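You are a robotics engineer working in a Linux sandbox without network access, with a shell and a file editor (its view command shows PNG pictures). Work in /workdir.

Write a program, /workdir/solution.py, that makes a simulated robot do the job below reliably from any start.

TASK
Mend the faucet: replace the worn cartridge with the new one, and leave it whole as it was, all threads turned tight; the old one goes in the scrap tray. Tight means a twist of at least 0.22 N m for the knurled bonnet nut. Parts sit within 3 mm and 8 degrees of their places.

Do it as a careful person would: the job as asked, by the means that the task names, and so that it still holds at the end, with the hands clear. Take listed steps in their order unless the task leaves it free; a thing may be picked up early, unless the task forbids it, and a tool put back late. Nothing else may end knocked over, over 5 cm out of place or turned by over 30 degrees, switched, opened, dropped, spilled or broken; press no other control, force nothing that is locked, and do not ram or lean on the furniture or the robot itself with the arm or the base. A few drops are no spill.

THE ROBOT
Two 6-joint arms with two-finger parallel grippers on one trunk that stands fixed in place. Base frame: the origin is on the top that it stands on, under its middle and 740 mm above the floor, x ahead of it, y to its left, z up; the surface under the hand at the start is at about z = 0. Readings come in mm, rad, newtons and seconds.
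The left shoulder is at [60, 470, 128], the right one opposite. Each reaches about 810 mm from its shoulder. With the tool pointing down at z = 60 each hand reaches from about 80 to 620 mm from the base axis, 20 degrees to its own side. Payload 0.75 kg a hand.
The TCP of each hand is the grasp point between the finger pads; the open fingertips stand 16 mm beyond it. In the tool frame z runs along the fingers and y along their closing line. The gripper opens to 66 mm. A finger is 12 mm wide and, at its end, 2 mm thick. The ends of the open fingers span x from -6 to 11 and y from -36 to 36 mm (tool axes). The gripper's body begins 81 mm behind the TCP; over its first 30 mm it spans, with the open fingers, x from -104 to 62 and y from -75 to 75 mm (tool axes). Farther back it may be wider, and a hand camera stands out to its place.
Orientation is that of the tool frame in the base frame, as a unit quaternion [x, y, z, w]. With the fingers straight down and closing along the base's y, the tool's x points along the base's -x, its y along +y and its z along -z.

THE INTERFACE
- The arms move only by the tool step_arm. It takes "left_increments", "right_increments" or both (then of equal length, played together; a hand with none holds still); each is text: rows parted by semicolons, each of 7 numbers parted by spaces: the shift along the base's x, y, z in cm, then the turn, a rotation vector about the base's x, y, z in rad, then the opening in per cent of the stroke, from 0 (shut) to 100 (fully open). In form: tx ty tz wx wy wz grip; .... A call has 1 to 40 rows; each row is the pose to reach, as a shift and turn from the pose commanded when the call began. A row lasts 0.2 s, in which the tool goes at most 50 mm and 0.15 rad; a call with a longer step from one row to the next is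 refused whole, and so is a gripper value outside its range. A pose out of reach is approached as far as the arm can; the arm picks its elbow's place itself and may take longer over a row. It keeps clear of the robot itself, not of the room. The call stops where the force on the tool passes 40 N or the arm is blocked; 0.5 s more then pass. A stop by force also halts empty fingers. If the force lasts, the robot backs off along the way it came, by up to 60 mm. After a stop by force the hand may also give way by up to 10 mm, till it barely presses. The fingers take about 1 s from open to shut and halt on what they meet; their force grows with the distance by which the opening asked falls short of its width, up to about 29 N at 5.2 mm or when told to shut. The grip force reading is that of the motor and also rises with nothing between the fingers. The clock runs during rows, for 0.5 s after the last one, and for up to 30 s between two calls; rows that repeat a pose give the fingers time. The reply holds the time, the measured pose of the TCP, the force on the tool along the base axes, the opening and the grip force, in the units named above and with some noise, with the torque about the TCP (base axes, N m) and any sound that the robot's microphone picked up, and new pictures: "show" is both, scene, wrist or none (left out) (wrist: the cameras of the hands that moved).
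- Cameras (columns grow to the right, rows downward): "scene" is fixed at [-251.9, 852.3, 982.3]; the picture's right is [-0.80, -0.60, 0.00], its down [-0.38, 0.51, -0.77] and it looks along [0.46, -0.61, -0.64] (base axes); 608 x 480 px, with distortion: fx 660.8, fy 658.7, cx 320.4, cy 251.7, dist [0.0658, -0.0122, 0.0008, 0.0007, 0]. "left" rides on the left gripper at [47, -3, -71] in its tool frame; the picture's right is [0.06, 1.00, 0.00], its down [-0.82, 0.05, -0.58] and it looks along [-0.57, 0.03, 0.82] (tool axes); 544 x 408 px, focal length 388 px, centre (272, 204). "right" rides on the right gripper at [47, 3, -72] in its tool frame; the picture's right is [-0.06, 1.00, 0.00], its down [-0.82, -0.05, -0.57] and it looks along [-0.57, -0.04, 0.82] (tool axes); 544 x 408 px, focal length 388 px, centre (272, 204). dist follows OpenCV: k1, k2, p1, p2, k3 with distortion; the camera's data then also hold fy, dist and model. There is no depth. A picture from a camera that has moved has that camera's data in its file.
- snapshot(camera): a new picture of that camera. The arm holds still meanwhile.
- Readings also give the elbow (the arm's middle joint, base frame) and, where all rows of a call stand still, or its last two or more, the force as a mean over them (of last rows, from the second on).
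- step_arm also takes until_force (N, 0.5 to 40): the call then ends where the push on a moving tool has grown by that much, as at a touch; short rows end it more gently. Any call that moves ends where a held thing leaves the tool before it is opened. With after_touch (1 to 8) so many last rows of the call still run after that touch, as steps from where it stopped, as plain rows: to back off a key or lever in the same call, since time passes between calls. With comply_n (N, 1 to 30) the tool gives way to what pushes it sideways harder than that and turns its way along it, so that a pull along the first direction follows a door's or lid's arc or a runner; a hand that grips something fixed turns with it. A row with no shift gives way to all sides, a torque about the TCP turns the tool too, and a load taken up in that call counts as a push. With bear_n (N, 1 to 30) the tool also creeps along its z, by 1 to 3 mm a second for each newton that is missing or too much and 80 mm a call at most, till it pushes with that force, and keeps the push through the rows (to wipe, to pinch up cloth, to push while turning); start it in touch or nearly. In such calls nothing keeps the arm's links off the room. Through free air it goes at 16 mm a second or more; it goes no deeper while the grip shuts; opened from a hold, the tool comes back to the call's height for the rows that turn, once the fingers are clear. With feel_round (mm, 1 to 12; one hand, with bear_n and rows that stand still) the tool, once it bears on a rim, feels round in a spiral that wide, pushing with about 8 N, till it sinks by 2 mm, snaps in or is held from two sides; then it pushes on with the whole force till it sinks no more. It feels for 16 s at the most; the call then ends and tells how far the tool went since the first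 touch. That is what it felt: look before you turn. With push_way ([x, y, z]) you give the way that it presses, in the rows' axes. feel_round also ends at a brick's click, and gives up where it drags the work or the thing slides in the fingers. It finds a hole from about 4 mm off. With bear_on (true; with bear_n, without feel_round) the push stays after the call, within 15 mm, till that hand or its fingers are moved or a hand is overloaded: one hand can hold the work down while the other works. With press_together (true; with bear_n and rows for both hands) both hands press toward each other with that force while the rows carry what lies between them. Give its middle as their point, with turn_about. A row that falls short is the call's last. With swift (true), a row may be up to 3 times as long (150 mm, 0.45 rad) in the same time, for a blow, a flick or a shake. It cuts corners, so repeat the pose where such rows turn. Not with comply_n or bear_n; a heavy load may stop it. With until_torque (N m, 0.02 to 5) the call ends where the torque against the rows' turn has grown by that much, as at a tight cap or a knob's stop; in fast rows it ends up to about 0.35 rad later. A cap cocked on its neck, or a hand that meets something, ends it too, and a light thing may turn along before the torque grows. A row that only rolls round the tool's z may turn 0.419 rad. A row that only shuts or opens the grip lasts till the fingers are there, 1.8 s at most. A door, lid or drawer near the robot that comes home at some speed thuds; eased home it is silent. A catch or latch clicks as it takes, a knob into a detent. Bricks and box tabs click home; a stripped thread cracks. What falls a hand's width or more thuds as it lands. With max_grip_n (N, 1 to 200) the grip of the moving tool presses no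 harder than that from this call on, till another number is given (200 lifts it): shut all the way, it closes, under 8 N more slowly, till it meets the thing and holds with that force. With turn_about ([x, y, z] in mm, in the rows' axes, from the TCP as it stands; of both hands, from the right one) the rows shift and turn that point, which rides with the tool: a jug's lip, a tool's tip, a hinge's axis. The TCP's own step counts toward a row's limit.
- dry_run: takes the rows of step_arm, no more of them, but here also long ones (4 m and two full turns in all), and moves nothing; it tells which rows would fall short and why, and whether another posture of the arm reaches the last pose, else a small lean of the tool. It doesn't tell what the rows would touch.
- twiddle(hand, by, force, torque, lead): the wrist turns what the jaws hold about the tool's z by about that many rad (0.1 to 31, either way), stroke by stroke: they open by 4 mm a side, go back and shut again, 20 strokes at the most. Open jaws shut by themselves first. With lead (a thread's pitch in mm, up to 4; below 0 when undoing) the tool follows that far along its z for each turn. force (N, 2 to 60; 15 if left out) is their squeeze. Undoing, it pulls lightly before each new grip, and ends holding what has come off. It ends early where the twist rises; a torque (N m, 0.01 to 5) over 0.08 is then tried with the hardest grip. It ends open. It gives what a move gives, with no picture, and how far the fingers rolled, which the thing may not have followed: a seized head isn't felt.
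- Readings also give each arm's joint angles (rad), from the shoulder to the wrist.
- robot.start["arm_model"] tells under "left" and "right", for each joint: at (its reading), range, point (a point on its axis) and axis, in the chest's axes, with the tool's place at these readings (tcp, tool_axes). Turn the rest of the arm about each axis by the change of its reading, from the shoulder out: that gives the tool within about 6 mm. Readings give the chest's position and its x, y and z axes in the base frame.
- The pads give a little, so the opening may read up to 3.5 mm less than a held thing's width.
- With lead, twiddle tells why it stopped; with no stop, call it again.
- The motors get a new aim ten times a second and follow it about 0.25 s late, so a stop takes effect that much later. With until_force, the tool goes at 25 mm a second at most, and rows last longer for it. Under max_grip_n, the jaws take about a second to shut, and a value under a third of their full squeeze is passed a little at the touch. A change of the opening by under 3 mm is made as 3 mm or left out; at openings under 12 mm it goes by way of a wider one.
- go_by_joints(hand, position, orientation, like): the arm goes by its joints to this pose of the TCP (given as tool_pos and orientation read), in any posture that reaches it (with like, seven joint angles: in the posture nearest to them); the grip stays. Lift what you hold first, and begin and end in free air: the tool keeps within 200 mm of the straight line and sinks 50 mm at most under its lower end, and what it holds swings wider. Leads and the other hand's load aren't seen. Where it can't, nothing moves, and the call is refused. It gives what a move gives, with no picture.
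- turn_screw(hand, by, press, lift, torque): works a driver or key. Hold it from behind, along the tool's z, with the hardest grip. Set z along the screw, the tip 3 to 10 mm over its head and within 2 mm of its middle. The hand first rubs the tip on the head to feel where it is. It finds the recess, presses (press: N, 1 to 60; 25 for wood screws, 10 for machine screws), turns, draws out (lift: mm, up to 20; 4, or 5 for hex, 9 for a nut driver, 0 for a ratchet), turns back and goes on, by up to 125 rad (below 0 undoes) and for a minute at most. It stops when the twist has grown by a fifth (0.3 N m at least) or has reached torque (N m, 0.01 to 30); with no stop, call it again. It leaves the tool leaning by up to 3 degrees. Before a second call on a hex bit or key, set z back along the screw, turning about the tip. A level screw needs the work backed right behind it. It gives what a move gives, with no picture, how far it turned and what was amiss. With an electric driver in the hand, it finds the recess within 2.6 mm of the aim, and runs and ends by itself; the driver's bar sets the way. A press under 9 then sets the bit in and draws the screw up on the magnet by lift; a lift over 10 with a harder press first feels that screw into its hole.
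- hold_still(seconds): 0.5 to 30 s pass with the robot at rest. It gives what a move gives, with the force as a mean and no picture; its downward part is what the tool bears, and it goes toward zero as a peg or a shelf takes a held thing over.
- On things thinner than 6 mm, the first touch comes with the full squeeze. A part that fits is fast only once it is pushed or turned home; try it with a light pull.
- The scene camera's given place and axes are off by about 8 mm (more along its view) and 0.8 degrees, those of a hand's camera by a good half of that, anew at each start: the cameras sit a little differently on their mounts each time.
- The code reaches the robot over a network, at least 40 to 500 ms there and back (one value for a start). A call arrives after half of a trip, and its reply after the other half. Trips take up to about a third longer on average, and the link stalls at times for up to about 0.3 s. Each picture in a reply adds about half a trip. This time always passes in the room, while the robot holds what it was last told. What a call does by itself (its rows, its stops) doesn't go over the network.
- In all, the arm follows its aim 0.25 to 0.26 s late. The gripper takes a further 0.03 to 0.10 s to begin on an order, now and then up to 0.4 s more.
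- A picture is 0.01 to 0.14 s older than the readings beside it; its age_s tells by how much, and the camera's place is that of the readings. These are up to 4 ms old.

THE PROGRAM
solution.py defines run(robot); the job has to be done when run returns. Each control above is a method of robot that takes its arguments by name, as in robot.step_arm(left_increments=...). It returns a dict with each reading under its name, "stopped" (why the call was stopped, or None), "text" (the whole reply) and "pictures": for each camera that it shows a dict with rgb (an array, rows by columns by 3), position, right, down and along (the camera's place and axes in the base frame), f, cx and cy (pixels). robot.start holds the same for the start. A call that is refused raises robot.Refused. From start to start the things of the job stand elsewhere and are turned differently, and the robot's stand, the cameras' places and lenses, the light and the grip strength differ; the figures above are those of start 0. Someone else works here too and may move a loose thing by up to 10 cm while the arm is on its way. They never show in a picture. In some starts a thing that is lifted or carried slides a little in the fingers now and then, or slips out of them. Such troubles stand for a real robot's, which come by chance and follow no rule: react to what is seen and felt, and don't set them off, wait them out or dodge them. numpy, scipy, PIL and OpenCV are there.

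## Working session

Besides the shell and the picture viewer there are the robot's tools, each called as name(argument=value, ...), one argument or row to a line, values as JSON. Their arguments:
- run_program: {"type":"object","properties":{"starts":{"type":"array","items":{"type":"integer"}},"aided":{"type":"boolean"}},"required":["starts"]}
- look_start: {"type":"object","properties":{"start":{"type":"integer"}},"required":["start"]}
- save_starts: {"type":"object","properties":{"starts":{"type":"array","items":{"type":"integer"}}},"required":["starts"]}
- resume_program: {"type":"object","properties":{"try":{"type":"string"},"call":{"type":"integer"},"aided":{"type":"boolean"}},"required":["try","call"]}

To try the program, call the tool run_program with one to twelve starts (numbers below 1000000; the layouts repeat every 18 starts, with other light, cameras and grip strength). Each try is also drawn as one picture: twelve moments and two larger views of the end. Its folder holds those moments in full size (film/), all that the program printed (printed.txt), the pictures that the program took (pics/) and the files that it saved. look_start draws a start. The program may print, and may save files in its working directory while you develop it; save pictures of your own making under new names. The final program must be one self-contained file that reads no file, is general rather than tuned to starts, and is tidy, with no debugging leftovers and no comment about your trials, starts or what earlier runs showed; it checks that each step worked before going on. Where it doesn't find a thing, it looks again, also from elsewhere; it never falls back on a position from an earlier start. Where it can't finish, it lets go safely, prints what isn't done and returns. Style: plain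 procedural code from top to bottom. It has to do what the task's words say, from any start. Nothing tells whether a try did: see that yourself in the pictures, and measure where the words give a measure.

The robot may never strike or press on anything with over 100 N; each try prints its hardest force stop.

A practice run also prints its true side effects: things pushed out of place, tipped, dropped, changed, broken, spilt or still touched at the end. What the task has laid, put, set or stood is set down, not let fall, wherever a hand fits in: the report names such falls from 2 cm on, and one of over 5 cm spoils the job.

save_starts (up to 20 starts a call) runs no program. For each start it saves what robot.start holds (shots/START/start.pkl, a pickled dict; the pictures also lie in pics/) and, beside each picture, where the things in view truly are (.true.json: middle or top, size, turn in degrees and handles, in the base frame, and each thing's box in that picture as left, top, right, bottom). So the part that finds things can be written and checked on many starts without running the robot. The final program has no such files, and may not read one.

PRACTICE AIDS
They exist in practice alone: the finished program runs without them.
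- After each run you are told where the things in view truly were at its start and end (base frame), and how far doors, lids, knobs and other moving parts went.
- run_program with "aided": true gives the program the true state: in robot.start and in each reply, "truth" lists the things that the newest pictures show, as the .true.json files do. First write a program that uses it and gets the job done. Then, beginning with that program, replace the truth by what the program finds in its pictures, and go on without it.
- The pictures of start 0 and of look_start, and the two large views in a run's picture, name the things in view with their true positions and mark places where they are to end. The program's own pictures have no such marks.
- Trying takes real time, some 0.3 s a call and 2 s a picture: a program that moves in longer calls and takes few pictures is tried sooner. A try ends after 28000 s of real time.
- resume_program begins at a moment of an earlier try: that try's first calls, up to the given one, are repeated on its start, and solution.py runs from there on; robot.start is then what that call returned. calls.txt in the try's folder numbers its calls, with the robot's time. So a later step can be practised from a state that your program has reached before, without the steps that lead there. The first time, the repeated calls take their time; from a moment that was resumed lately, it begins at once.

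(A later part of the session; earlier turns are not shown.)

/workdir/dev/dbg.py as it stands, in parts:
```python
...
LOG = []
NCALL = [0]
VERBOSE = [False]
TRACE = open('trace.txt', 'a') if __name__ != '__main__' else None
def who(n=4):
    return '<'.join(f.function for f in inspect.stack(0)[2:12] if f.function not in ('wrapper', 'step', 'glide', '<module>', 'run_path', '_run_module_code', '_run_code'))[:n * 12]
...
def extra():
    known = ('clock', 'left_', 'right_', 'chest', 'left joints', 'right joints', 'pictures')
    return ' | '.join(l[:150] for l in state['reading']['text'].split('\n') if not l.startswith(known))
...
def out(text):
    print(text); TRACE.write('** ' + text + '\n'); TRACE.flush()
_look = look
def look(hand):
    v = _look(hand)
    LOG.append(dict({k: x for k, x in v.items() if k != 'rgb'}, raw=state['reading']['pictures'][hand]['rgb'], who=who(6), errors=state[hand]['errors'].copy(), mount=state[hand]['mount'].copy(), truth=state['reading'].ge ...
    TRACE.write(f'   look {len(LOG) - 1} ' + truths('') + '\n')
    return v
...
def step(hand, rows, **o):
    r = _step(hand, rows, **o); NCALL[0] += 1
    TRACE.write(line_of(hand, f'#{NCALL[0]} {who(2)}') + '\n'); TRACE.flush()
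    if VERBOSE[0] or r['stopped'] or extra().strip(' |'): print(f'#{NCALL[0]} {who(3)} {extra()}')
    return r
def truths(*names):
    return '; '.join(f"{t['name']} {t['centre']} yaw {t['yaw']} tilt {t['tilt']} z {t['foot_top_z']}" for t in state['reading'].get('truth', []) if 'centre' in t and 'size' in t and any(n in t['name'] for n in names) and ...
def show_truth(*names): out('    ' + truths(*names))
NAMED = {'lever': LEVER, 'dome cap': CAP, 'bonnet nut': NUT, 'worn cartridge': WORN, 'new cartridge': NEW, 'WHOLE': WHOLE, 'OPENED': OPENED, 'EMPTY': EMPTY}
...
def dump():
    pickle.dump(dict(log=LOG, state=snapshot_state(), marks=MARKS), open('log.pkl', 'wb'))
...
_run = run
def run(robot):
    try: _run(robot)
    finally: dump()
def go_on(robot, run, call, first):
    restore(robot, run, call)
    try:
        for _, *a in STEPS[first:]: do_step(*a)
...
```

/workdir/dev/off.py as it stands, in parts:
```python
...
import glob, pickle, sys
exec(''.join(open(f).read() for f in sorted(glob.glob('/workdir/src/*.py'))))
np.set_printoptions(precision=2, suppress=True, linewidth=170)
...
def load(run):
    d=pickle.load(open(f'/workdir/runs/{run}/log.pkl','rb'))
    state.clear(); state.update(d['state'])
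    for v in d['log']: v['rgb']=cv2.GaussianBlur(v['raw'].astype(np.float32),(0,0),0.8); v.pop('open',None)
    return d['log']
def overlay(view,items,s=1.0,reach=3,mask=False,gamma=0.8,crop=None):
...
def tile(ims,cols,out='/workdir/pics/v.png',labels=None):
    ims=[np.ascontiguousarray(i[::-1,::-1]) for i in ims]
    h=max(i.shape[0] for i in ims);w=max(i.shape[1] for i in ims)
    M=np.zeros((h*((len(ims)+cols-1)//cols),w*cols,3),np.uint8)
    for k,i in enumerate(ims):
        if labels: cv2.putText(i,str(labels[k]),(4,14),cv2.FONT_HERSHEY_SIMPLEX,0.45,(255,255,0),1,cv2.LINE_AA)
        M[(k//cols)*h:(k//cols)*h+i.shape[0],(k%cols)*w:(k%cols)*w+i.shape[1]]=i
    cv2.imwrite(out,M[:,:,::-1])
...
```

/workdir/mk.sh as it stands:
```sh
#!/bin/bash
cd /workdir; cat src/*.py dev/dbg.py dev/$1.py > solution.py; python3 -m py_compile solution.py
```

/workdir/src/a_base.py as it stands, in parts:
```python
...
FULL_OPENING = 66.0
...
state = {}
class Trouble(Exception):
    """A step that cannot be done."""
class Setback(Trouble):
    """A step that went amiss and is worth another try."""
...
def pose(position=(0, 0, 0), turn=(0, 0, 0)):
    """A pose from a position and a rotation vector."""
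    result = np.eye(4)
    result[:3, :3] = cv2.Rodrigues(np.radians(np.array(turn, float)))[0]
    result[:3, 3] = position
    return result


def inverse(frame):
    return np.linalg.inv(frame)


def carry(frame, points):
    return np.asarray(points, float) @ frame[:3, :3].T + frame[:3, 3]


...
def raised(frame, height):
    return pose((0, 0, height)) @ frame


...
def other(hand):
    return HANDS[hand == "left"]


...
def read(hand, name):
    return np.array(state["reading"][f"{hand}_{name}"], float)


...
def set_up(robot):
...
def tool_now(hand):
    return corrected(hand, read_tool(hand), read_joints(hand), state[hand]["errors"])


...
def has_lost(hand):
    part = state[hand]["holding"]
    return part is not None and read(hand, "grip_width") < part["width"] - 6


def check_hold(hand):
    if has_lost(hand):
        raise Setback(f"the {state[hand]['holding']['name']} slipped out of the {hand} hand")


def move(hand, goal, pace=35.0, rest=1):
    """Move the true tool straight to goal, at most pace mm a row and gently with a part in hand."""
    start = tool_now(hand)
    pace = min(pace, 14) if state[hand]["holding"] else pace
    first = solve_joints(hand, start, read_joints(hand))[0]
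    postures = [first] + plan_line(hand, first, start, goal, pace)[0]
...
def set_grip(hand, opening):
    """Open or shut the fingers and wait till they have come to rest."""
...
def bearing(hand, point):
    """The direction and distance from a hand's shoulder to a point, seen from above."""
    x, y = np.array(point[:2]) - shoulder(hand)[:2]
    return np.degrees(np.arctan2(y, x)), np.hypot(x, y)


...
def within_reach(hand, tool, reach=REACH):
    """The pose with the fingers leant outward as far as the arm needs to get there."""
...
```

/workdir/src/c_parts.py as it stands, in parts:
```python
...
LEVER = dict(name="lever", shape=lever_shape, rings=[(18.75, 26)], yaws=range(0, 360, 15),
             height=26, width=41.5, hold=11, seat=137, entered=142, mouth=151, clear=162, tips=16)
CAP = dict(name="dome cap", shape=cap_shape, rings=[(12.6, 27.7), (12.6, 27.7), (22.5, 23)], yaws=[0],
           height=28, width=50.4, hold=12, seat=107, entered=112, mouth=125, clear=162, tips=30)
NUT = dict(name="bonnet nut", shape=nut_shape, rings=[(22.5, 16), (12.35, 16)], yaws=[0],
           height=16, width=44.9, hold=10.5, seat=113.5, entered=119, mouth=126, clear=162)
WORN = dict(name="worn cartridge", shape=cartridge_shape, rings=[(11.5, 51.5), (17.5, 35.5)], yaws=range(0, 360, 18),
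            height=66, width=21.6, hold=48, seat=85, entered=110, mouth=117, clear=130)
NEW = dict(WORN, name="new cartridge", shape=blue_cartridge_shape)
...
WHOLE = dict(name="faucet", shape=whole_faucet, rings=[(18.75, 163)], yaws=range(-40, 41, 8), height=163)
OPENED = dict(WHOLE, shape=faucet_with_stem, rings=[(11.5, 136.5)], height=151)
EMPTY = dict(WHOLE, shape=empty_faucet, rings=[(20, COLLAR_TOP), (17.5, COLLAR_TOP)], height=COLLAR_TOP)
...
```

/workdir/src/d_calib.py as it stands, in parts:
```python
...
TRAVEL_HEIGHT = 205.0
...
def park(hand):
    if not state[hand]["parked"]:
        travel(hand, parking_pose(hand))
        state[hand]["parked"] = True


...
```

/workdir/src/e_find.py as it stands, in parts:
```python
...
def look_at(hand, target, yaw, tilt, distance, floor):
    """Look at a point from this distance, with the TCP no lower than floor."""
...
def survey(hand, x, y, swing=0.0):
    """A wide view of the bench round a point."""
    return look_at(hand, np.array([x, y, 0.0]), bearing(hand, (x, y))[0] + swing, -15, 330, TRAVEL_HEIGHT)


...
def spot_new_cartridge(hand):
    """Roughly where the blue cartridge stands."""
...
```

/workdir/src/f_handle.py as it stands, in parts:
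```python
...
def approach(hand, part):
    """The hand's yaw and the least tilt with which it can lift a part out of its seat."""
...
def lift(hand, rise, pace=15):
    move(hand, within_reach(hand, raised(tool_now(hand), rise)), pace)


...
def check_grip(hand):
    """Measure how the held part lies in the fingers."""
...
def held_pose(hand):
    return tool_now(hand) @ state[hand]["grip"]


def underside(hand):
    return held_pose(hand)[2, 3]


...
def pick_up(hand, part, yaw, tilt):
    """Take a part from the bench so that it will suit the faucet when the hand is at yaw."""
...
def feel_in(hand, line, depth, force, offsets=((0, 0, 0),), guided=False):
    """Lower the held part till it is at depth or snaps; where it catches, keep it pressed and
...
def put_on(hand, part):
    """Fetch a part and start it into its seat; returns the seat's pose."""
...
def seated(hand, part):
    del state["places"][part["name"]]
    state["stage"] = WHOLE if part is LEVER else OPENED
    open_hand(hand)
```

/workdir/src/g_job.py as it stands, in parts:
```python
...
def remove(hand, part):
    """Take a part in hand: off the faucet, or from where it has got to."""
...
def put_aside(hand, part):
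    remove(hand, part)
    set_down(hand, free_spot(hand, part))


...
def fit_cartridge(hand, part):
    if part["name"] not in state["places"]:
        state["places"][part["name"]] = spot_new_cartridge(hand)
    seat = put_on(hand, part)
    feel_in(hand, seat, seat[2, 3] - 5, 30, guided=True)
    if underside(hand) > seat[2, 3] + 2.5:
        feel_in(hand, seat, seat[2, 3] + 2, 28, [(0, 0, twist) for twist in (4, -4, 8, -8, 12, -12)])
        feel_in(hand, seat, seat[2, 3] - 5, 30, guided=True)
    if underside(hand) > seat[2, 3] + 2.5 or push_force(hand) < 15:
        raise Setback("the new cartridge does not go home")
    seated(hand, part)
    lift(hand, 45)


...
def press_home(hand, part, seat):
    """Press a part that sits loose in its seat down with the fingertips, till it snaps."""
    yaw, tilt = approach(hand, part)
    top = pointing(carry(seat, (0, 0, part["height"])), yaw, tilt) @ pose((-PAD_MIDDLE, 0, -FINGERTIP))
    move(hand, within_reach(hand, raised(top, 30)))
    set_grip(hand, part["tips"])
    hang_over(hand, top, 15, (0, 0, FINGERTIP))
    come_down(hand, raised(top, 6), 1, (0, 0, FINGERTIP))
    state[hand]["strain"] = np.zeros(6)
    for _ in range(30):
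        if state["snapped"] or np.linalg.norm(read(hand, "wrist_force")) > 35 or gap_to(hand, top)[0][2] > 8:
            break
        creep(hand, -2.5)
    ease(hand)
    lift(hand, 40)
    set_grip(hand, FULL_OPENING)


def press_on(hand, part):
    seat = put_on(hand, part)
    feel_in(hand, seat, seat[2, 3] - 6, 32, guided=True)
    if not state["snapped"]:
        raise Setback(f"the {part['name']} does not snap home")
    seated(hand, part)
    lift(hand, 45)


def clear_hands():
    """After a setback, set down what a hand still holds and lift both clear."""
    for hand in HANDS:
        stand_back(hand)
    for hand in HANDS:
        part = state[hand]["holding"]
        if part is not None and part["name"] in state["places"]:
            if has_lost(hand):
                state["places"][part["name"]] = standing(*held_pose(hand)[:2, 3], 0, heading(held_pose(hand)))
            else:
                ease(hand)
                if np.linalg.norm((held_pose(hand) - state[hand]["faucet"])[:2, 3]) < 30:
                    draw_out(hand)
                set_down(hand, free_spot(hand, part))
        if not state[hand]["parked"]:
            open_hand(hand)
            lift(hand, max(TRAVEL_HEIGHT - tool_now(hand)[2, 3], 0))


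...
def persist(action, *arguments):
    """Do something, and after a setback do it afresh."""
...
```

```bash
cd /workdir; cat > dev/sub.py <<'E'
def sub(f,a,b):
    s=open(f).read(); assert s.count(a)==1,(f,a,s.count(a)); open(f,'w').write(s.replace(a,b))
def between(f,a,b,new):
    s=open(f).read(); i=s.index(a); j=s.index(b,i+1) if b else len(s); open(f,'w').write(s[:i]+new+s[j:])
A,B,C,D,E_,F,G=['/workdir/src/'+n for n in 'a_base.py b_vision.py c_parts.py d_calib.py e_find.py f_handle.py g_job.py'.split()]
DBG='/workdir/dev/dbg.py'
E
python3 - <<'E'
exec(open('/workdir/dev/sub.py').read())
between(G,'def press_on(hand, part):','def clear_hands','''def press_on(hand, part):
    if part["name"] not in state["places"]:
        put_aside(hand, part)
    seat = put_on(hand, part)
    feel_in(hand, seat, seat[2, 3] - 3, 22, guided=True)
    seated(hand, part)
    lift(hand, 45)
    if not state["snapped"]:
        press_home(hand, part, seat)
    if not state["snapped"]:
        raise Setback(f"the {part['name']} does not snap home")


''')
sub(G,'''    move(hand, within_reach(hand, raised(top, 30)))
''','')
sub(G,'''    if part["name"] not in state["places"]:
        state["places"][part["name"]] = spot_new_cartridge(hand)
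    seat = put_on(hand, part)
    feel_in(hand, seat, seat[2, 3] - 5, 30, guided=True)
    if underside(hand) > seat[2, 3] + 2.5:
        feel_in(hand, seat, seat[2, 3] + 2, 28, [(0, 0, twist) for twist in (4, -4, 8, -8, 12, -12)])
        feel_in(hand, seat, seat[2, 3] - 5, 30, guided=True)
''','''    if state["stage"] is not EMPTY:
        return
    if part["name"] not in state["places"]:
        state["places"][part["name"]] = spot_new_cartridge(hand)
    seat = put_on(hand, part)
    feel_in(hand, seat, seat[2, 3] - 5, 30, guided=True)
    check_grip(hand)
    if underside(hand) > seat[2, 3] + 2.5:
        feel_in(hand, seat, seat[2, 3] + 2, 28, [(0, 0, twist) for twist in (4, -4, 8, -8, 12, -12)])
        feel_in(hand, seat, seat[2, 3] - 5, 30, guided=True)
        check_grip(hand)
''')
sub(G,'''            if has_lost(hand):
''','''            if has_lost(hand):
                if np.linalg.norm((held_pose(hand) - state[hand]["faucet"])[:2, 3]) < 130:
                    state[hand]["holding"] = None
                    set_grip(hand, FULL_OPENING)
                    look(hand)
                    lift(hand, 60)
                    look(hand)
                    raise Trouble("it fell near the faucet")
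''')
sub(DBG,'''    print(text); TRACE.write''','''    TRACE.write''')
sub(DBG,'''    if VERBOSE[0] or r['stopped'] or extra().strip(' |'): print(f'#{NCALL[0]} {who(3)} {extra()}')
''','''    if extra().strip(' |'): out(f'      #{NCALL[0]} {who(3)} {extra()[:90]}')
''')
sub(DBG,'''def show_truth''','''def print(text):
    import builtins
    builtins.print(f'#{NCALL[0]}', text); out(text)
def show_truth''')
sub(DBG,'''    try: _run(robot)
    finally: dump()
''','''    try:
        _run(robot)
        print(f"undone {state['undone']:.0f} snapped {state['snapped']}")
    finally: dump()
''')
E
./mk.sh full
```

```text
(no output)
```

run_program(
  starts=[5,6,7,8,9,10],
  aided=true,
)

```text
start 5: the program ran to its end; ended at 884 s after 593 calls; force stops 0; side effects: none; picture: runs/031_start5/film.png
truly, at the start (base frame, mm): faucet middle [310.0, 14.0, 59.0], turned -24.0 degrees; new cartridge middle [312.0, 249.0, 37.0], turned -87.0 degrees; chrome dome cap middle [324.0, 46.0, 121.0], turned -24.0 degrees; chrome lever handle middle [309.0, 11.0, 150.0], turned -24.0 degrees; scrap tray top [297.0, -291.0, 4.0], turned -109.0 degrees; white parts tray middle [350.0, 239.0, 8.0], turned -114.0 degrees; scrap tray middle [297.0, -291.0, 15.0], turned -109.0 degrees; faucet leaflet middle [565.0, 139.0, 133.0], turned -93.0 degrees
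truly, at the end (base frame, mm): faucet middle [311.0, 13.0, 59.0], turned -25.0 degrees; chrome dome cap middle [326.0, 46.0, 121.0], turned -32.0 degrees; chrome lever handle middle [311.0, 11.0, 150.0], turned -24.0 degrees; worn cartridge middle [298.0, -291.0, 37.0], turned -49.0 degrees; scrap tray top [297.0, -291.0, 4.0], turned -109.0 degrees; scrap tray middle [297.0, -291.0, 15.0], turned -109.0 degrees; orange crew t-shirt middle [507.0, -468.0, 44.0], its own corners (two of the hem, then the upper outer ends) [[413.0, -475.0, 3.0], [517.0, -449.0, 2.0], [426.0, -596.0, 12.0], [438.0, -408.0, 1.0]], the middle of its top edge [617.0, -499.0, 5.0], 12% lying open; white parts tray middle [349.0, 240.0, 8.0], turned -114.0 degrees
#593 undone -11 snapped True

start 6: the program ran to its end; ended at 1061 s after 585 calls; force stops 0; side effects: none; picture: runs/031_start6/film.png
truly, at the start (base frame, mm): faucet middle [306.0, -35.0, 59.0], turned -63.0 degrees; new cartridge middle [396.0, 307.0, 37.0], turned -152.0 degrees; chrome dome cap middle [338.0, -18.0, 121.0], turned -63.0 degrees; chrome lever handle middle [304.0, -36.0, 150.0], turned -63.0 degrees; scrap tray top [332.0, -326.0, 4.0], turned -87.0 degrees; scrap tray middle [332.0, -326.0, 15.0], turned -87.0 degrees; white parts tray middle [365.0, 337.0, 8.0], turned -101.0 degrees; orange crew t-shirt middle [557.0, -418.0, 44.0], its own corners (two of the hem, then the upper outer ends) [[463.0, -425.0, 3.0], [567.0, -399.0, 2.0], [476.0, -546.0, 12.0], [488.0, -358.0, 1.0]], the middle of its top edge [667.0, -449.0, 5.0], 12% lying open; faucet leaflet middle [625.0, 266.0, 133.0], turned -90.0 degrees
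truly, at the end (base frame, mm): faucet middle [306.0, -37.0, 59.0], turned -64.0 degrees; new cartridge middle [337.0, -22.0, 118.0], turned -62.0 degrees; chrome dome cap middle [338.0, -21.0, 121.0], turned -56.0 degrees; chrome lever handle middle [304.0, -38.0, 150.0], turned -63.0 degrees; worn cartridge middle [331.0, -325.0, 37.0], turned -97.0 degrees; scrap tray top [333.0, -326.0, 4.0], turned -87.0 degrees; white parts tray middle [365.0, 337.0, 8.0], turned -101.0 degrees; scrap tray middle [333.0, -326.0, 15.0], turned -87.0 degrees; orange crew t-shirt middle [557.0, -418.0, 44.0], its own corners (two of the hem, then the upper outer ends) [[463.0, -425.0, 3.0], [567.0, -399.0, 2.0], [476.0, -546.0, 12.0], [488.0, -358.0, 1.0]], the middle of its top edge [667.0, -449.0, 5.0], 12% lying open; faucet leaflet middle [625.0, 266.0, 133.0], turned -90.0 degrees
#585 undone -7 snapped True

start 7: the program ran to its end; ended at 330 s after 175 calls; force stops 0; side effects: none; picture: runs/031_start7/film.png
truly, at the start (base frame, mm): faucet middle [297.0, -54.0, 59.0], turned -124.0 degrees; new cartridge middle [331.0, 322.0, 37.0], turned 60.0 degrees; chrome dome cap middle [326.0, -74.0, 121.0], turned -124.0 degrees; chrome lever handle middle [295.0, -53.0, 150.0], turned -124.0 degrees; scrap tray top [335.0, -310.0, 4.0], turned -105.0 degrees; scrap tray middle [335.0, -310.0, 15.0], turned -105.0 degrees; faucet leaflet middle [578.0, 193.0, 133.0], turned -104.0 degrees; white parts tray middle [291.0, 344.0, 8.0], turned -80.0 degrees; orange crew t-shirt middle [557.0, -418.0, 44.0], its own corners (two of the hem, then the upper outer ends) [[463.0, -425.0, 3.0], [567.0, -399.0, 2.0], [476.0, -546.0, 12.0], [488.0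, -358.0, 1.0]], the middle of its top edge [667.0, -449.0, 5.0], 12% lying open
truly, at the end (base frame, mm): faucet middle [297.0, -55.0, 59.0], turned -124.0 degrees; new cartridge middle [331.0, 322.0, 37.0], turned 60.0 degrees; knurled bonnet nut middle [326.0, -75.0, 121.0], turned -49.0 degrees; chrome dome cap middle [162.0, -181.0, 14.0], turned -110.0 degrees; chrome lever handle middle [127.0, -307.0, 13.0], turned -63.0 degrees; worn cartridge middle [325.0, -74.0, 118.0], turned -124.0 degrees; scrap tray top [335.0, -310.0, 4.0], turned -105.0 degrees; white parts tray middle [291.0, 344.0, 8.0], turned -80.0 degrees; scrap tray middle [335.0, -310.0, 15.0], turned -105.0 degrees; orange crew t-shirt middle [557.0, -418.0, 44.0], its own corners (two of the hem, then the upper outer ends) [[463.0, -425.0, 3.0], [567.0, -399.0, 2.0], [476.0, -546.0, 12.0], [488.0, -358.0, 1.0]], the middle of its top edge [667.0, -449.0, 5.0], 12% lying open
#167 Setback: the bonnet nut slipped out of the right hand.
#171 Stopped: it fell near the faucet. Not done: unscrew the bonnet nut, scrap the worn cartridge, fit the new cartridge, screw the bonnet nut tight, press on the dome cap, press on the lever.
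#175 undone 1153 snapped False

start 8: the program ran to its end; ended at 796 s after 548 calls; force stops 0; side effects: none; picture: runs/031_start8/film.png
truly, at the start (base frame, mm): faucet middle [255.0, 151.0, 59.0], turned -90.0 degrees; new cartridge middle [394.0, 403.0, 37.0], turned -178.0 degrees; chrome dome cap middle [290.0, 151.0, 121.0], turned -90.0 degrees; chrome lever handle middle [252.0, 151.0, 150.0], turned -90.0 degrees; scrap tray top [302.0, -237.0, 4.0], turned -85.0 degrees; white parts tray middle [365.0, 369.0, 8.0], turned -110.0 degrees; scrap tray middle [302.0, -237.0, 15.0], turned -85.0 degrees; orange crew t-shirt middle [557.0, -367.0, 44.0], its own corners (two of the hem, then the upper outer ends) [[463.0, -375.0, 3.0], [567.0, -349.0, 2.0], [476.0, -496.0, 12.0], [488.0, -308.0, 1.0]], the middle of its top edge [667.0, -399.0, 5.0], 12% lying open; faucet leaflet middle [594.0, 232.0, 133.0], turned -92.0 degrees
truly, at the end (base frame, mm): faucet middle [254.0, 146.0, 59.0], turned -93.0 degrees; chrome dome cap middle [290.0, 145.0, 121.0], turned -98.0 degrees; chrome lever handle middle [252.0, 146.0, 150.0], turned -92.0 degrees; worn cartridge middle [306.0, -236.0, 37.0], turned -69.0 degrees; scrap tray top [302.0, -237.0, 4.0], turned -85.0 degrees; white parts tray middle [365.0, 369.0, 8.0], turned -110.0 degrees; scrap tray middle [302.0, -237.0, 15.0], turned -85.0 degrees; orange crew t-shirt middle [557.0, -367.0, 44.0], its own corners (two of the hem, then the upper outer ends) [[463.0, -375.0, 3.0], [567.0, -349.0, 2.0], [476.0, -496.0, 12.0], [488.0, -308.0, 1.0]], the middle of its top edge [667.0, -399.0, 5.0], 12% lying open; faucet leaflet middle [594.0, 232.0, 133.0], turned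 -92.0 degrees
#548 undone -7 snapped True

start 9: the program ran to its end; ended at 133 s after 78 calls; force stops 0; side effects: none; picture: runs/031_start9/film.png
truly, at the start (base frame, mm): faucet middle [243.0, 62.0, 59.0], turned -71.0 degrees; new cartridge middle [278.0, 331.0, 37.0], turned 58.0 degrees; chrome dome cap middle [276.0, 73.0, 121.0], turned -71.0 degrees; chrome lever handle middle [240.0, 61.0, 150.0], turned -71.0 degrees; scrap tray top [233.0, -248.0, 4.0], turned -90.0 degrees; faucet leaflet middle [517.0, 246.0, 133.0], turned -92.0 degrees; scrap tray middle [233.0, -248.0, 15.0], turned -90.0 degrees; white parts tray middle [301.0, 351.0, 8.0], turned -110.0 degrees; orange crew t-shirt middle [507.0, -368.0, 44.0], its own corners (two of the hem, then the upper outer ends) [[413.0, -375.0, 3.0], [517.0, -349.0, 2.0], [426.0, -496.0, 12.0], [438.0, -308.0, 1.0]], the middle of its top edge [617.0, -399.0, 5.0], 12% lying open
truly, at the end (base frame, mm): faucet middle [243.0, 62.0, 59.0], turned -71.0 degrees; new cartridge middle [278.0, 331.0, 37.0], turned 58.0 degrees; knurled bonnet nut middle [276.0, 73.0, 117.0], turned -71.0 degrees; chrome dome cap middle [276.0, 73.0, 121.0], turned -71.0 degrees; chrome lever handle middle [396.0, 138.0, 17.0], turned -85.0 degrees; worn cartridge middle [275.0, 73.0, 118.0], turned -71.0 degrees; white parts tray middle [301.0, 351.0, 8.0], turned -110.0 degrees; orange crew t-shirt middle [507.0, -368.0, 44.0], its own corners (two of the hem, then the upper outer ends) [[413.0, -375.0, 3.0], [517.0, -349.0, 2.0], [426.0, -496.0, 12.0], [438.0, -308.0, 1.0]], the middle of its top edge [617.0, -399.0, 5.0], 12% lying open; scrap tray middle [233.0, -248.0, 15.0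], turned -90.0 degrees; faucet leaflet middle [521.0, 246.0, 133.0], turned -91.0 degrees
#71 Setback: the lever slipped out of the left hand.
#75 Stopped: it fell near the faucet. Not done: take off the lever, take off the dome cap, unscrew the bonnet nut, scrap the worn cartridge, fit the new cartridge, screw the bonnet nut tight, press on the dome cap, press on the lever.
#78 undone 0 snapped False

start 10: the program ran to its end; ended at 1075 s after 592 calls; force stops 0; side effects: none; picture: runs/031_start10/film.png
truly, at the start (base frame, mm): faucet middle [191.0, 55.0, 59.0], turned -155.0 degrees; new cartridge middle [246.0, 332.0, 37.0], turned 6.0 degrees; chrome dome cap middle [206.0, 23.0, 121.0], turned -155.0 degrees; chrome lever handle middle [190.0, 57.0, 150.0], turned -155.0 degrees; scrap tray top [308.0, -260.0, 4.0], turned -84.0 degrees; scrap tray middle [308.0, -260.0, 15.0], turned -84.0 degrees; white parts tray middle [252.0, 358.0, 8.0], turned -75.0 degrees; faucet leaflet middle [535.0, 339.0, 133.0], turned -90.0 degrees; orange crew t-shirt middle [507.0, -368.0, 44.0], its own corners (two of the hem, then the upper outer ends) [[413.0, -375.0, 3.0], [517.0, -349.0, 2.0], [426.0, -496.0, 12.0], [438.0, -308.0, 1.0]], the middle of its top edge [617.0, -399.0, 5.0], 12% lying open
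truly, at the end (base frame, mm): faucet middle [190.0, 58.0, 59.0], turned -155.0 degrees; chrome dome cap middle [205.0, 26.0, 121.0], turned -159.0 degrees; chrome lever handle middle [189.0, 61.0, 150.0], turned -156.0 degrees; worn cartridge middle [308.0, -257.0, 37.0], turned 173.0 degrees; scrap tray top [308.0, -260.0, 4.0], turned -84.0 degrees; white parts tray middle [252.0, 358.0, 8.0], turned -75.0 degrees; scrap tray middle [308.0, -260.0, 15.0], turned -84.0 degrees; faucet leaflet middle [535.0, 339.0, 133.0], turned -90.0 degrees; orange crew t-shirt middle [507.0, -368.0, 44.0], its own corners (two of the hem, then the upper outer ends) [[413.0, -375.0, 3.0], [517.0, -349.0, 2.0], [426.0, -496.0, 12.0], [438.0, -308.0, 1.0]], the middle of its top edge [617.0, -399.0, 5.0], 12% lying open
#592 undone -4 snapped True
```

```bash
cd /workdir; for r in 031_start7 031_start9; do grep -B12 -A8 "slipped out" runs/$r/trace.txt | grep -E "^#|look" | sed -E 's/faucet \[[^;]*;//; s/new cartridge[^;]*;//; s/scrap tray[^;]*//' | cut -c1-330; echo; done; python3 - <<'E'
exec(open('/workdir/dev/off.py').read())
ims=[]
for r in ('031_start7','031_start9'):
    L=load(r); ims+=[overlay(v,[],1.2) for v in L[-2:]]
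tile(ims,2)
E
```

```text
#159 set_grip<shut_on<turn_nu r t=293.5 p=[323.8 -67.8 132.5] yaw=-88.3 z=[-0.3 -0.5] F=[4.3, 6.7, 0.8] T=[-0.17, 0.03, 0.02] w=45.2 
#160 set_grip<shut_on<turn_nu r t=294.7 p=[323.8 -67.8 132.5] yaw=-88.3 z=[-0.3 -0.5] F=[3.5, 6.3, 0.0] T=[-0.18, 0.07, 0.07] w=45.2 
#161 roll<turn_nut<unscrew_nu r t=302.9 p=[325.4 -68.2 135.3] yaw=-159.4 z=[ 0.8 -2.2] F=[3.8, 6.1, 1.7] T=[-0.01, 0.04, -0.09] w=45.2 
#162 creep<pull<unscrew_nut<r r t=304.3 p=[325.4 -68.2 135.5] yaw=-159.4 z=[ 0.8 -2.2] u=[325.7 -69.  114.8] F=[2.0, 4.7, -1.8] T=[0.16, -0.14, -0.09] w=45.2 
#163 creep<pull<unscrew_nut<r r t=305.7 p=[325.3 -68.  137.8] yaw=-159.3 z=[ 0.7 -2.3] u=[325.5 -68.8 117.1] F=[0.8, 4.2, -5.8] T=[0.21, -0.1, -0.08] w=45.2 
#164 creep<pull<unscrew_nut<r r t=307.1 p=[324.3 -69.6 140.8] yaw=-159.2 z=[ 0.4 -2.7] u=[324.5 -70.6 120. ] F=[0.8, 1.8, -4.2] T=[0.15, -0.12, -0.08] w=45.2 
#165 creep<pull<unscrew_nut<r r t=308.4 p=[324.1 -69.3 145.3] yaw=-159.1 z=[ 0.3 -3. ] u=[324.3 -70.4 124.5] F=[-0.7, -1.6, -2.7] T=[0.11, -0.02, -0.08] w=45.2 
#166 creep<pull<unscrew_nut<r r t=309.8 p=[324.9 -68.8 151.2] yaw=-159.1 z=[ 0.5 -2.7] u=[325.1 -69.7 130.4] F=[-1.6, -2.2, -3.2] T=[0.09, -0.02, -0.06] w=45.2 
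#167 move<lift<carry_clear<un r t=312.3 p=[325.6 -67.1 192.4] yaw=-158.9 z=[ 0.8 -2.3] u=[325.9 -68.  171.7] F=[1.0, 2.5, 0.5] T=[-0.04, 0.07, 0.02] w=0.0 stopped in row 5 (right hand): the held thing left the tool; the commanded pose is now the measured one
#168 set_grip<clear_hands<per r t=314.9 p=[325.3 -67.6 192.5] yaw=-158.9 z=[ 0.7 -2.4] F=[-1.6, -2.8, -2.0] T=[0.08, -0.05, -0.02] w=66.0 
#169 look<look<clear_hands<pe r t=316.1 p=[325.3 -67.5 192.6] yaw=-158.9 z=[ 0.7 -2.3] F=[-1.2, -2.4, -2.3] T=[0.04, -0.06, 0.01] w=66.0 
   look 28   knurled bonnet nut [326.0, -75.0, 121.0] yaw -49.0 tilt 0 z [113.0, 129.0]; chrome dome cap [162.0, -181.0, 14.0] yaw -110.0 tilt 0 z [0.0, 28.0]; chrome lever handle [127.0, -307.0, 13.0] yaw -63.0 tilt 0 z [0.0, 26.0]; worn cartridge [325.0, -74.0, 118.0] yaw -124.0 tilt 1 z [85.0, 152.0]; 
#170 move<lift<clear_hands<pe r t=318.2 p=[325.3 -67.2 254.4] yaw=-159.0 z=[ 0.7 -2.4] F=[-5.7, -8.1, -5.2] T=[0.06, -0.02, -0.03] w=66.0 
#171 look<look<clear_hands<pe r t=319.4 p=[325.3 -67.2 254.4] yaw=-159.0 z=[ 0.6 -2.3] F=[-4.7, -7.3, -3.9] T=[0.06, -0.06, -0.05] w=66.0 
   look 29   knurled bonnet nut [326.0, -75.0, 121.0] yaw -49.0 tilt 0 z [113.0, 129.0]; chrome dome cap [162.0, -181.0, 14.0] yaw -110.0 tilt 0 z [0.0, 28.0]; chrome lever handle [127.0, -307.0, 13.0] yaw -63.0 tilt 0 z [0.0, 26.0]; worn cartridge [325.0, -74.0, 118.0] yaw -124.0 tilt 1 z [85.0, 152.0]; 
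#172 set_grip<open_hand<clear r t=320.9 p=[325.4 -67.1 254.5] yaw=-159.0 z=[ 0.6 -2.3] F=[-4.3, -6.7, -3.7] T=[0.06, -0.02, 0.01] w=66.0 

#63 creep<pull<draw_out<take l t=111.6 p=[291.6  81.3 156.5] yaw=20.7 z=[ 0.  -0.4] u=[290.3  80.7 137.5] F=[-1.7, 2.2, -2.6] T=[-0.27, -0.05, 0.13] w=41.6 
#64 creep<pull<draw_out<take l t=112.8 p=[291.6  81.3 156.4] yaw=20.8 z=[-0.  -0.3] u=[290.3  80.7 137.5] F=[-2.1, 5.9, -10.5] T=[-1.14, -0.42, 0.12] w=41.6 
#65 creep<pull<draw_out<take l t=114.0 p=[291.5  82.1 160. ] yaw=20.7 z=[-0.2  0.1] u=[290.1  81.7 141.1] F=[-1.4, 2.1, -4.8] T=[-0.12, -0.08, 0.04] w=41.6 heard: pop
#66 creep<pull<draw_out<take l t=115.3 p=[291.4  82.1 163.4] yaw=20.7 z=[-0.2  0.1] u=[290.1  81.7 144.5] F=[-0.7, 2.6, -4.6] T=[-0.08, -0.05, 0.05] w=41.6 
#67 creep<pull<draw_out<take l t=116.5 p=[291.3  82.2 167.1] yaw=20.7 z=[-0.3  0.2] u=[289.9  81.8 148.2] F=[-0.4, 2.4, -5.2] T=[-0.11, -0.01, 0.02] w=41.6 
#68 creep<pull<draw_out<take l t=117.7 p=[290.9  83.  168.9] yaw=20.7 z=[-0.4  0.6] u=[289.4  82.7 149.9] F=[-1.6, 3.0, -3.8] T=[-0.06, -0.08, 0.01] w=41.6 
#69 creep<pull<draw_out<take l t=118.9 p=[291.6  81.8 174.3] yaw=20.7 z=[-0.3  0.4] u=[290.2  81.4 155.4] F=[-2.9, 5.4, -3.4] T=[-0.03, -0.04, 0.0] w=41.6 
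#70 move<lift<carry_clear<dr l t=120.1 p=[291.6  82.  186.2] yaw=20.6 z=[-0.3  0.4] u=[290.2  81.6 167.2] F=[-2.6, 4.3, -3.3] T=[-0.06, -0.07, -0.01] w=41.6 
#71 move<travel<set_down<put l t=122.0 p=[291.6  80.9 207.7] yaw=20.8 z=[-0.3  0.1] u=[290.2  80.4 188.7] F=[-2.2, 4.4, -1.5] T=[-0.06, -0.03, 0.03] w=0.0 stopped in row 2 (left hand): the held thing left the tool; the commanded pose is now the measured one
#72 set_grip<clear_hands<per l t=124.0 p=[292.5  81.  208. ] yaw=20.8 z=[-0.1  0.2] F=[-0.9, 0.4, 0.0] T=[-0.05, -0.06, 0.03] w=66.0 
#73 look<look<clear_hands<pe l t=125.0 p=[292.5  81.  208. ] yaw=20.8 z=[-0.1  0.2] F=[-0.4, 0.8, -0.2] T=[-0.05, -0.03, -0.04] w=66.0 
   look 22   knurled bonnet nut [276.0, 73.0, 117.0] yaw -71.0 tilt 0 z [109.0, 125.0]; chrome dome cap [276.0, 73.0, 121.0] yaw -71.0 tilt 0 z [107.0, 135.0]; chrome lever handle [396.0, 138.0, 17.0] yaw -85.0 tilt 90 z [-13.0, 47.0]; worn cartridge [275.0, 73.0, 118.0] yaw -71.0 tilt 0 z [85.0, 151.0]; 
#74 move<lift<clear_hands<pe l t=126.8 p=[292.7  80.6 269.8] yaw=20.8 z=[0.2 0. ] F=[-4.6, 6.9, -4.1] T=[-0.05, -0.01, 0.01] w=66.0 
#75 look<look<clear_hands<pe l t=127.8 p=[292.8  80.6 269.9] yaw=20.8 z=[0.1 0. ] F=[-4.2, 6.0, -4.8] T=[-0.06, -0.01, 0.02] w=66.0 
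   look 23   knurled bonnet nut [276.0, 73.0, 117.0] yaw -71.0 tilt 0 z [109.0, 125.0]; chrome dome cap [276.0, 73.0, 121.0] yaw -71.0 tilt 0 z [107.0, 135.0]; chrome lever handle [396.0, 138.0, 17.0] yaw -85.0 tilt 90 z [-13.0, 47.0]; worn cartridge [275.0, 73.0, 118.0] yaw -71.0 tilt 0 z [85.0, 151.0]; 
#76 set_grip<open_hand<clear l t=129.1 p=[292.7  80.5 270. ] yaw=20.8 z=[0.2 0. ] F=[-3.4, 6.9, -3.5] T=[-0.03, 0.0, -0.02] w=66.0 
```

View /workdir/pics/v.png

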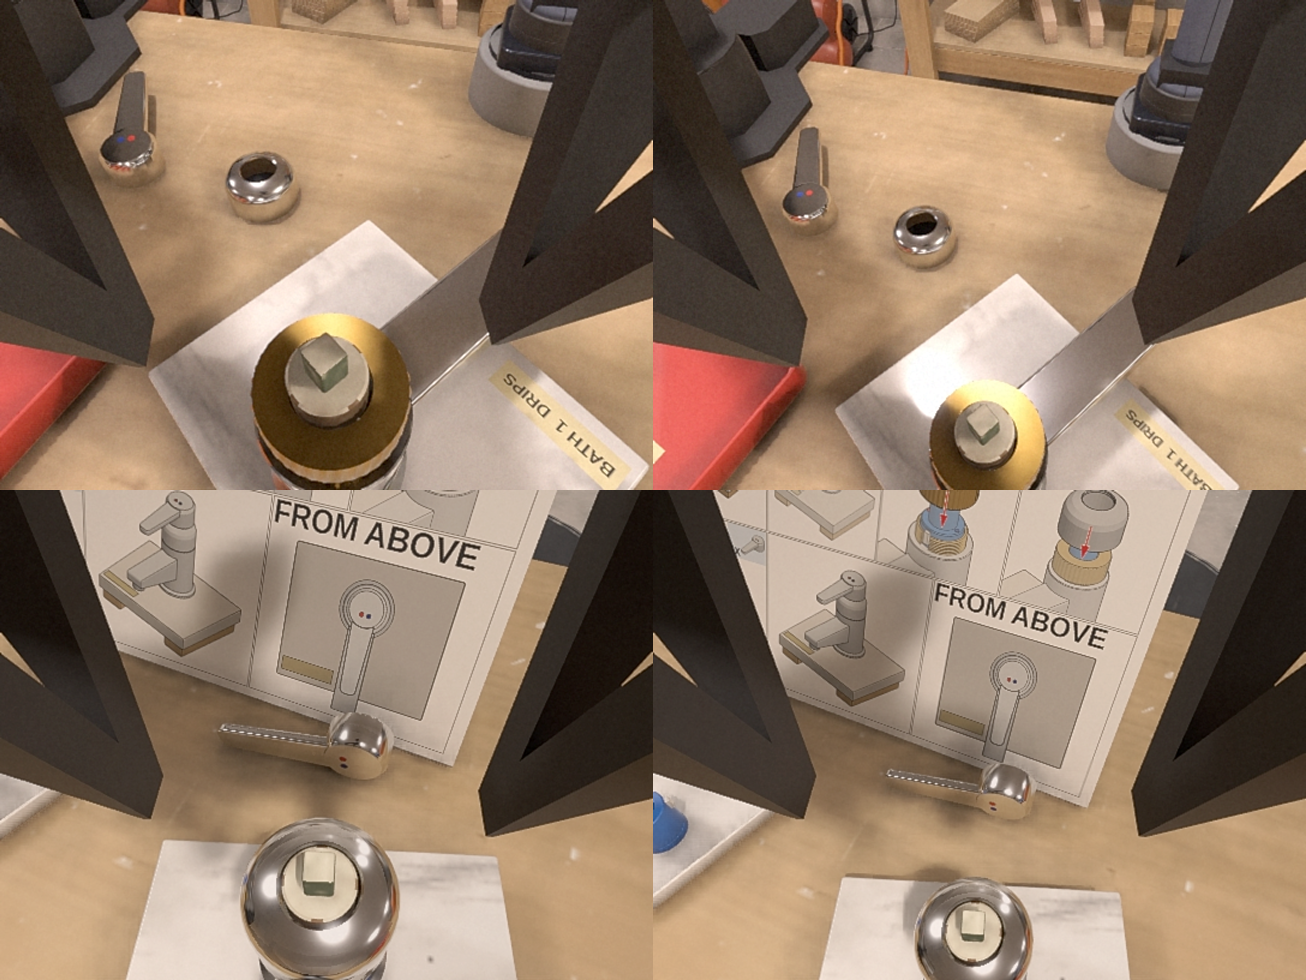

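```bash
cd /workdir; cat > dev/drop1.py <<'E'
KEYS={'lever':'lever','dome cap':'dome','bonnet nut':'bonnet','worn cartridge':'worn','new cartridge':'new cart'}
def truth_of(part):
    for v in LOG[::-1][:6]:
        for t in v['truth'] or []:
            if KEYS[part['name']] in t['name']: return t
def drop(hand, part, rng, aside=0, rise=(0,20)):
    a=rng.uniform(0,6.3)
    move(hand, within_reach(hand, pose((aside*np.cos(a), aside*np.sin(a), rng.uniform(*rise))) @ tool_now(hand)))
    u=held_pose(hand)
    state[hand]['holding']=None; state['places'].pop(part['name'],None)
    set_grip(hand, part['width']+6); set_grip(hand, FULL_OPENING)
    lift(hand, max(TRAVEL_HEIGHT + 30 - tool_now(hand)[2,3], 0))
    n=len(LOG)
    for dx,dy in ((0,0),(-130,0),(0,140),(0,-140),(120,0)):
        try: survey(hand, u[0,3]+dx, u[1,3]+dy)
        except Setback as e: print(e)
    t=truth_of(part)
    if t is None: print(f"{part['name']} gone"); return None
    m=len(LOG)
    c=np.array(t['centre'],float)
    for swing,tilt,dist in ((0,-10,200),(70,0,180),(-70,0,180),(0,15,170)):
        try: look_at(hand, c, bearing(hand,c)[0]+swing, tilt, dist, 190 if np.linalg.norm((c-state[hand]['faucet'][:3,3])[:2])<160 else 120)
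        except Setback as e: print(e)
    t=truth_of(part)
    rel=carry(inverse(state[hand]['faucet']),t['centre'])
    print(f"DROP {part['name']} from {u[2,3]:.0f} aside {aside} rel {rel.round(0)} tilt {t['tilt']} z {t['foot_top_z']} yaw {t['yaw']} looks {n} {m} {len(LOG)}")
    lift(hand, max(TRAVEL_HEIGHT - tool_now(hand)[2,3], 0))
    return np.linalg.norm(rel[:2])<(60 if part is LEVER else 15) and rel[2]>100
def run(robot):
    set_up(robot); state.update(places={}, scrap=[], stage=WHOLE, undone=0.0)
    rng=np.random.default_rng(int(abs(robot.start['left_tool_pos'][0])*10))
    try:
        persist(prepare)
        for part in (LEVER, CAP, NUT, WORN):
            hand='right' if part is WORN else state['nearer']
            park(other(hand))
            for aside in (0, 22, 40):
                remove(hand, part)
                if not drop(hand, part, rng, aside): break
                state['stage']=WHOLE if part is LEVER else OPENED
        park('right'); hand='left'
        state['places'][NEW['name']]=spot_new_cartridge(hand)
        pick_up(hand, NEW, *approach(hand, NEW))
        drop(hand, NEW, rng, 0, (10,80))
    except Trouble as e: print(e)
    finally: dump()
E
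./mk.sh drop1
```

```text
(no output)
```

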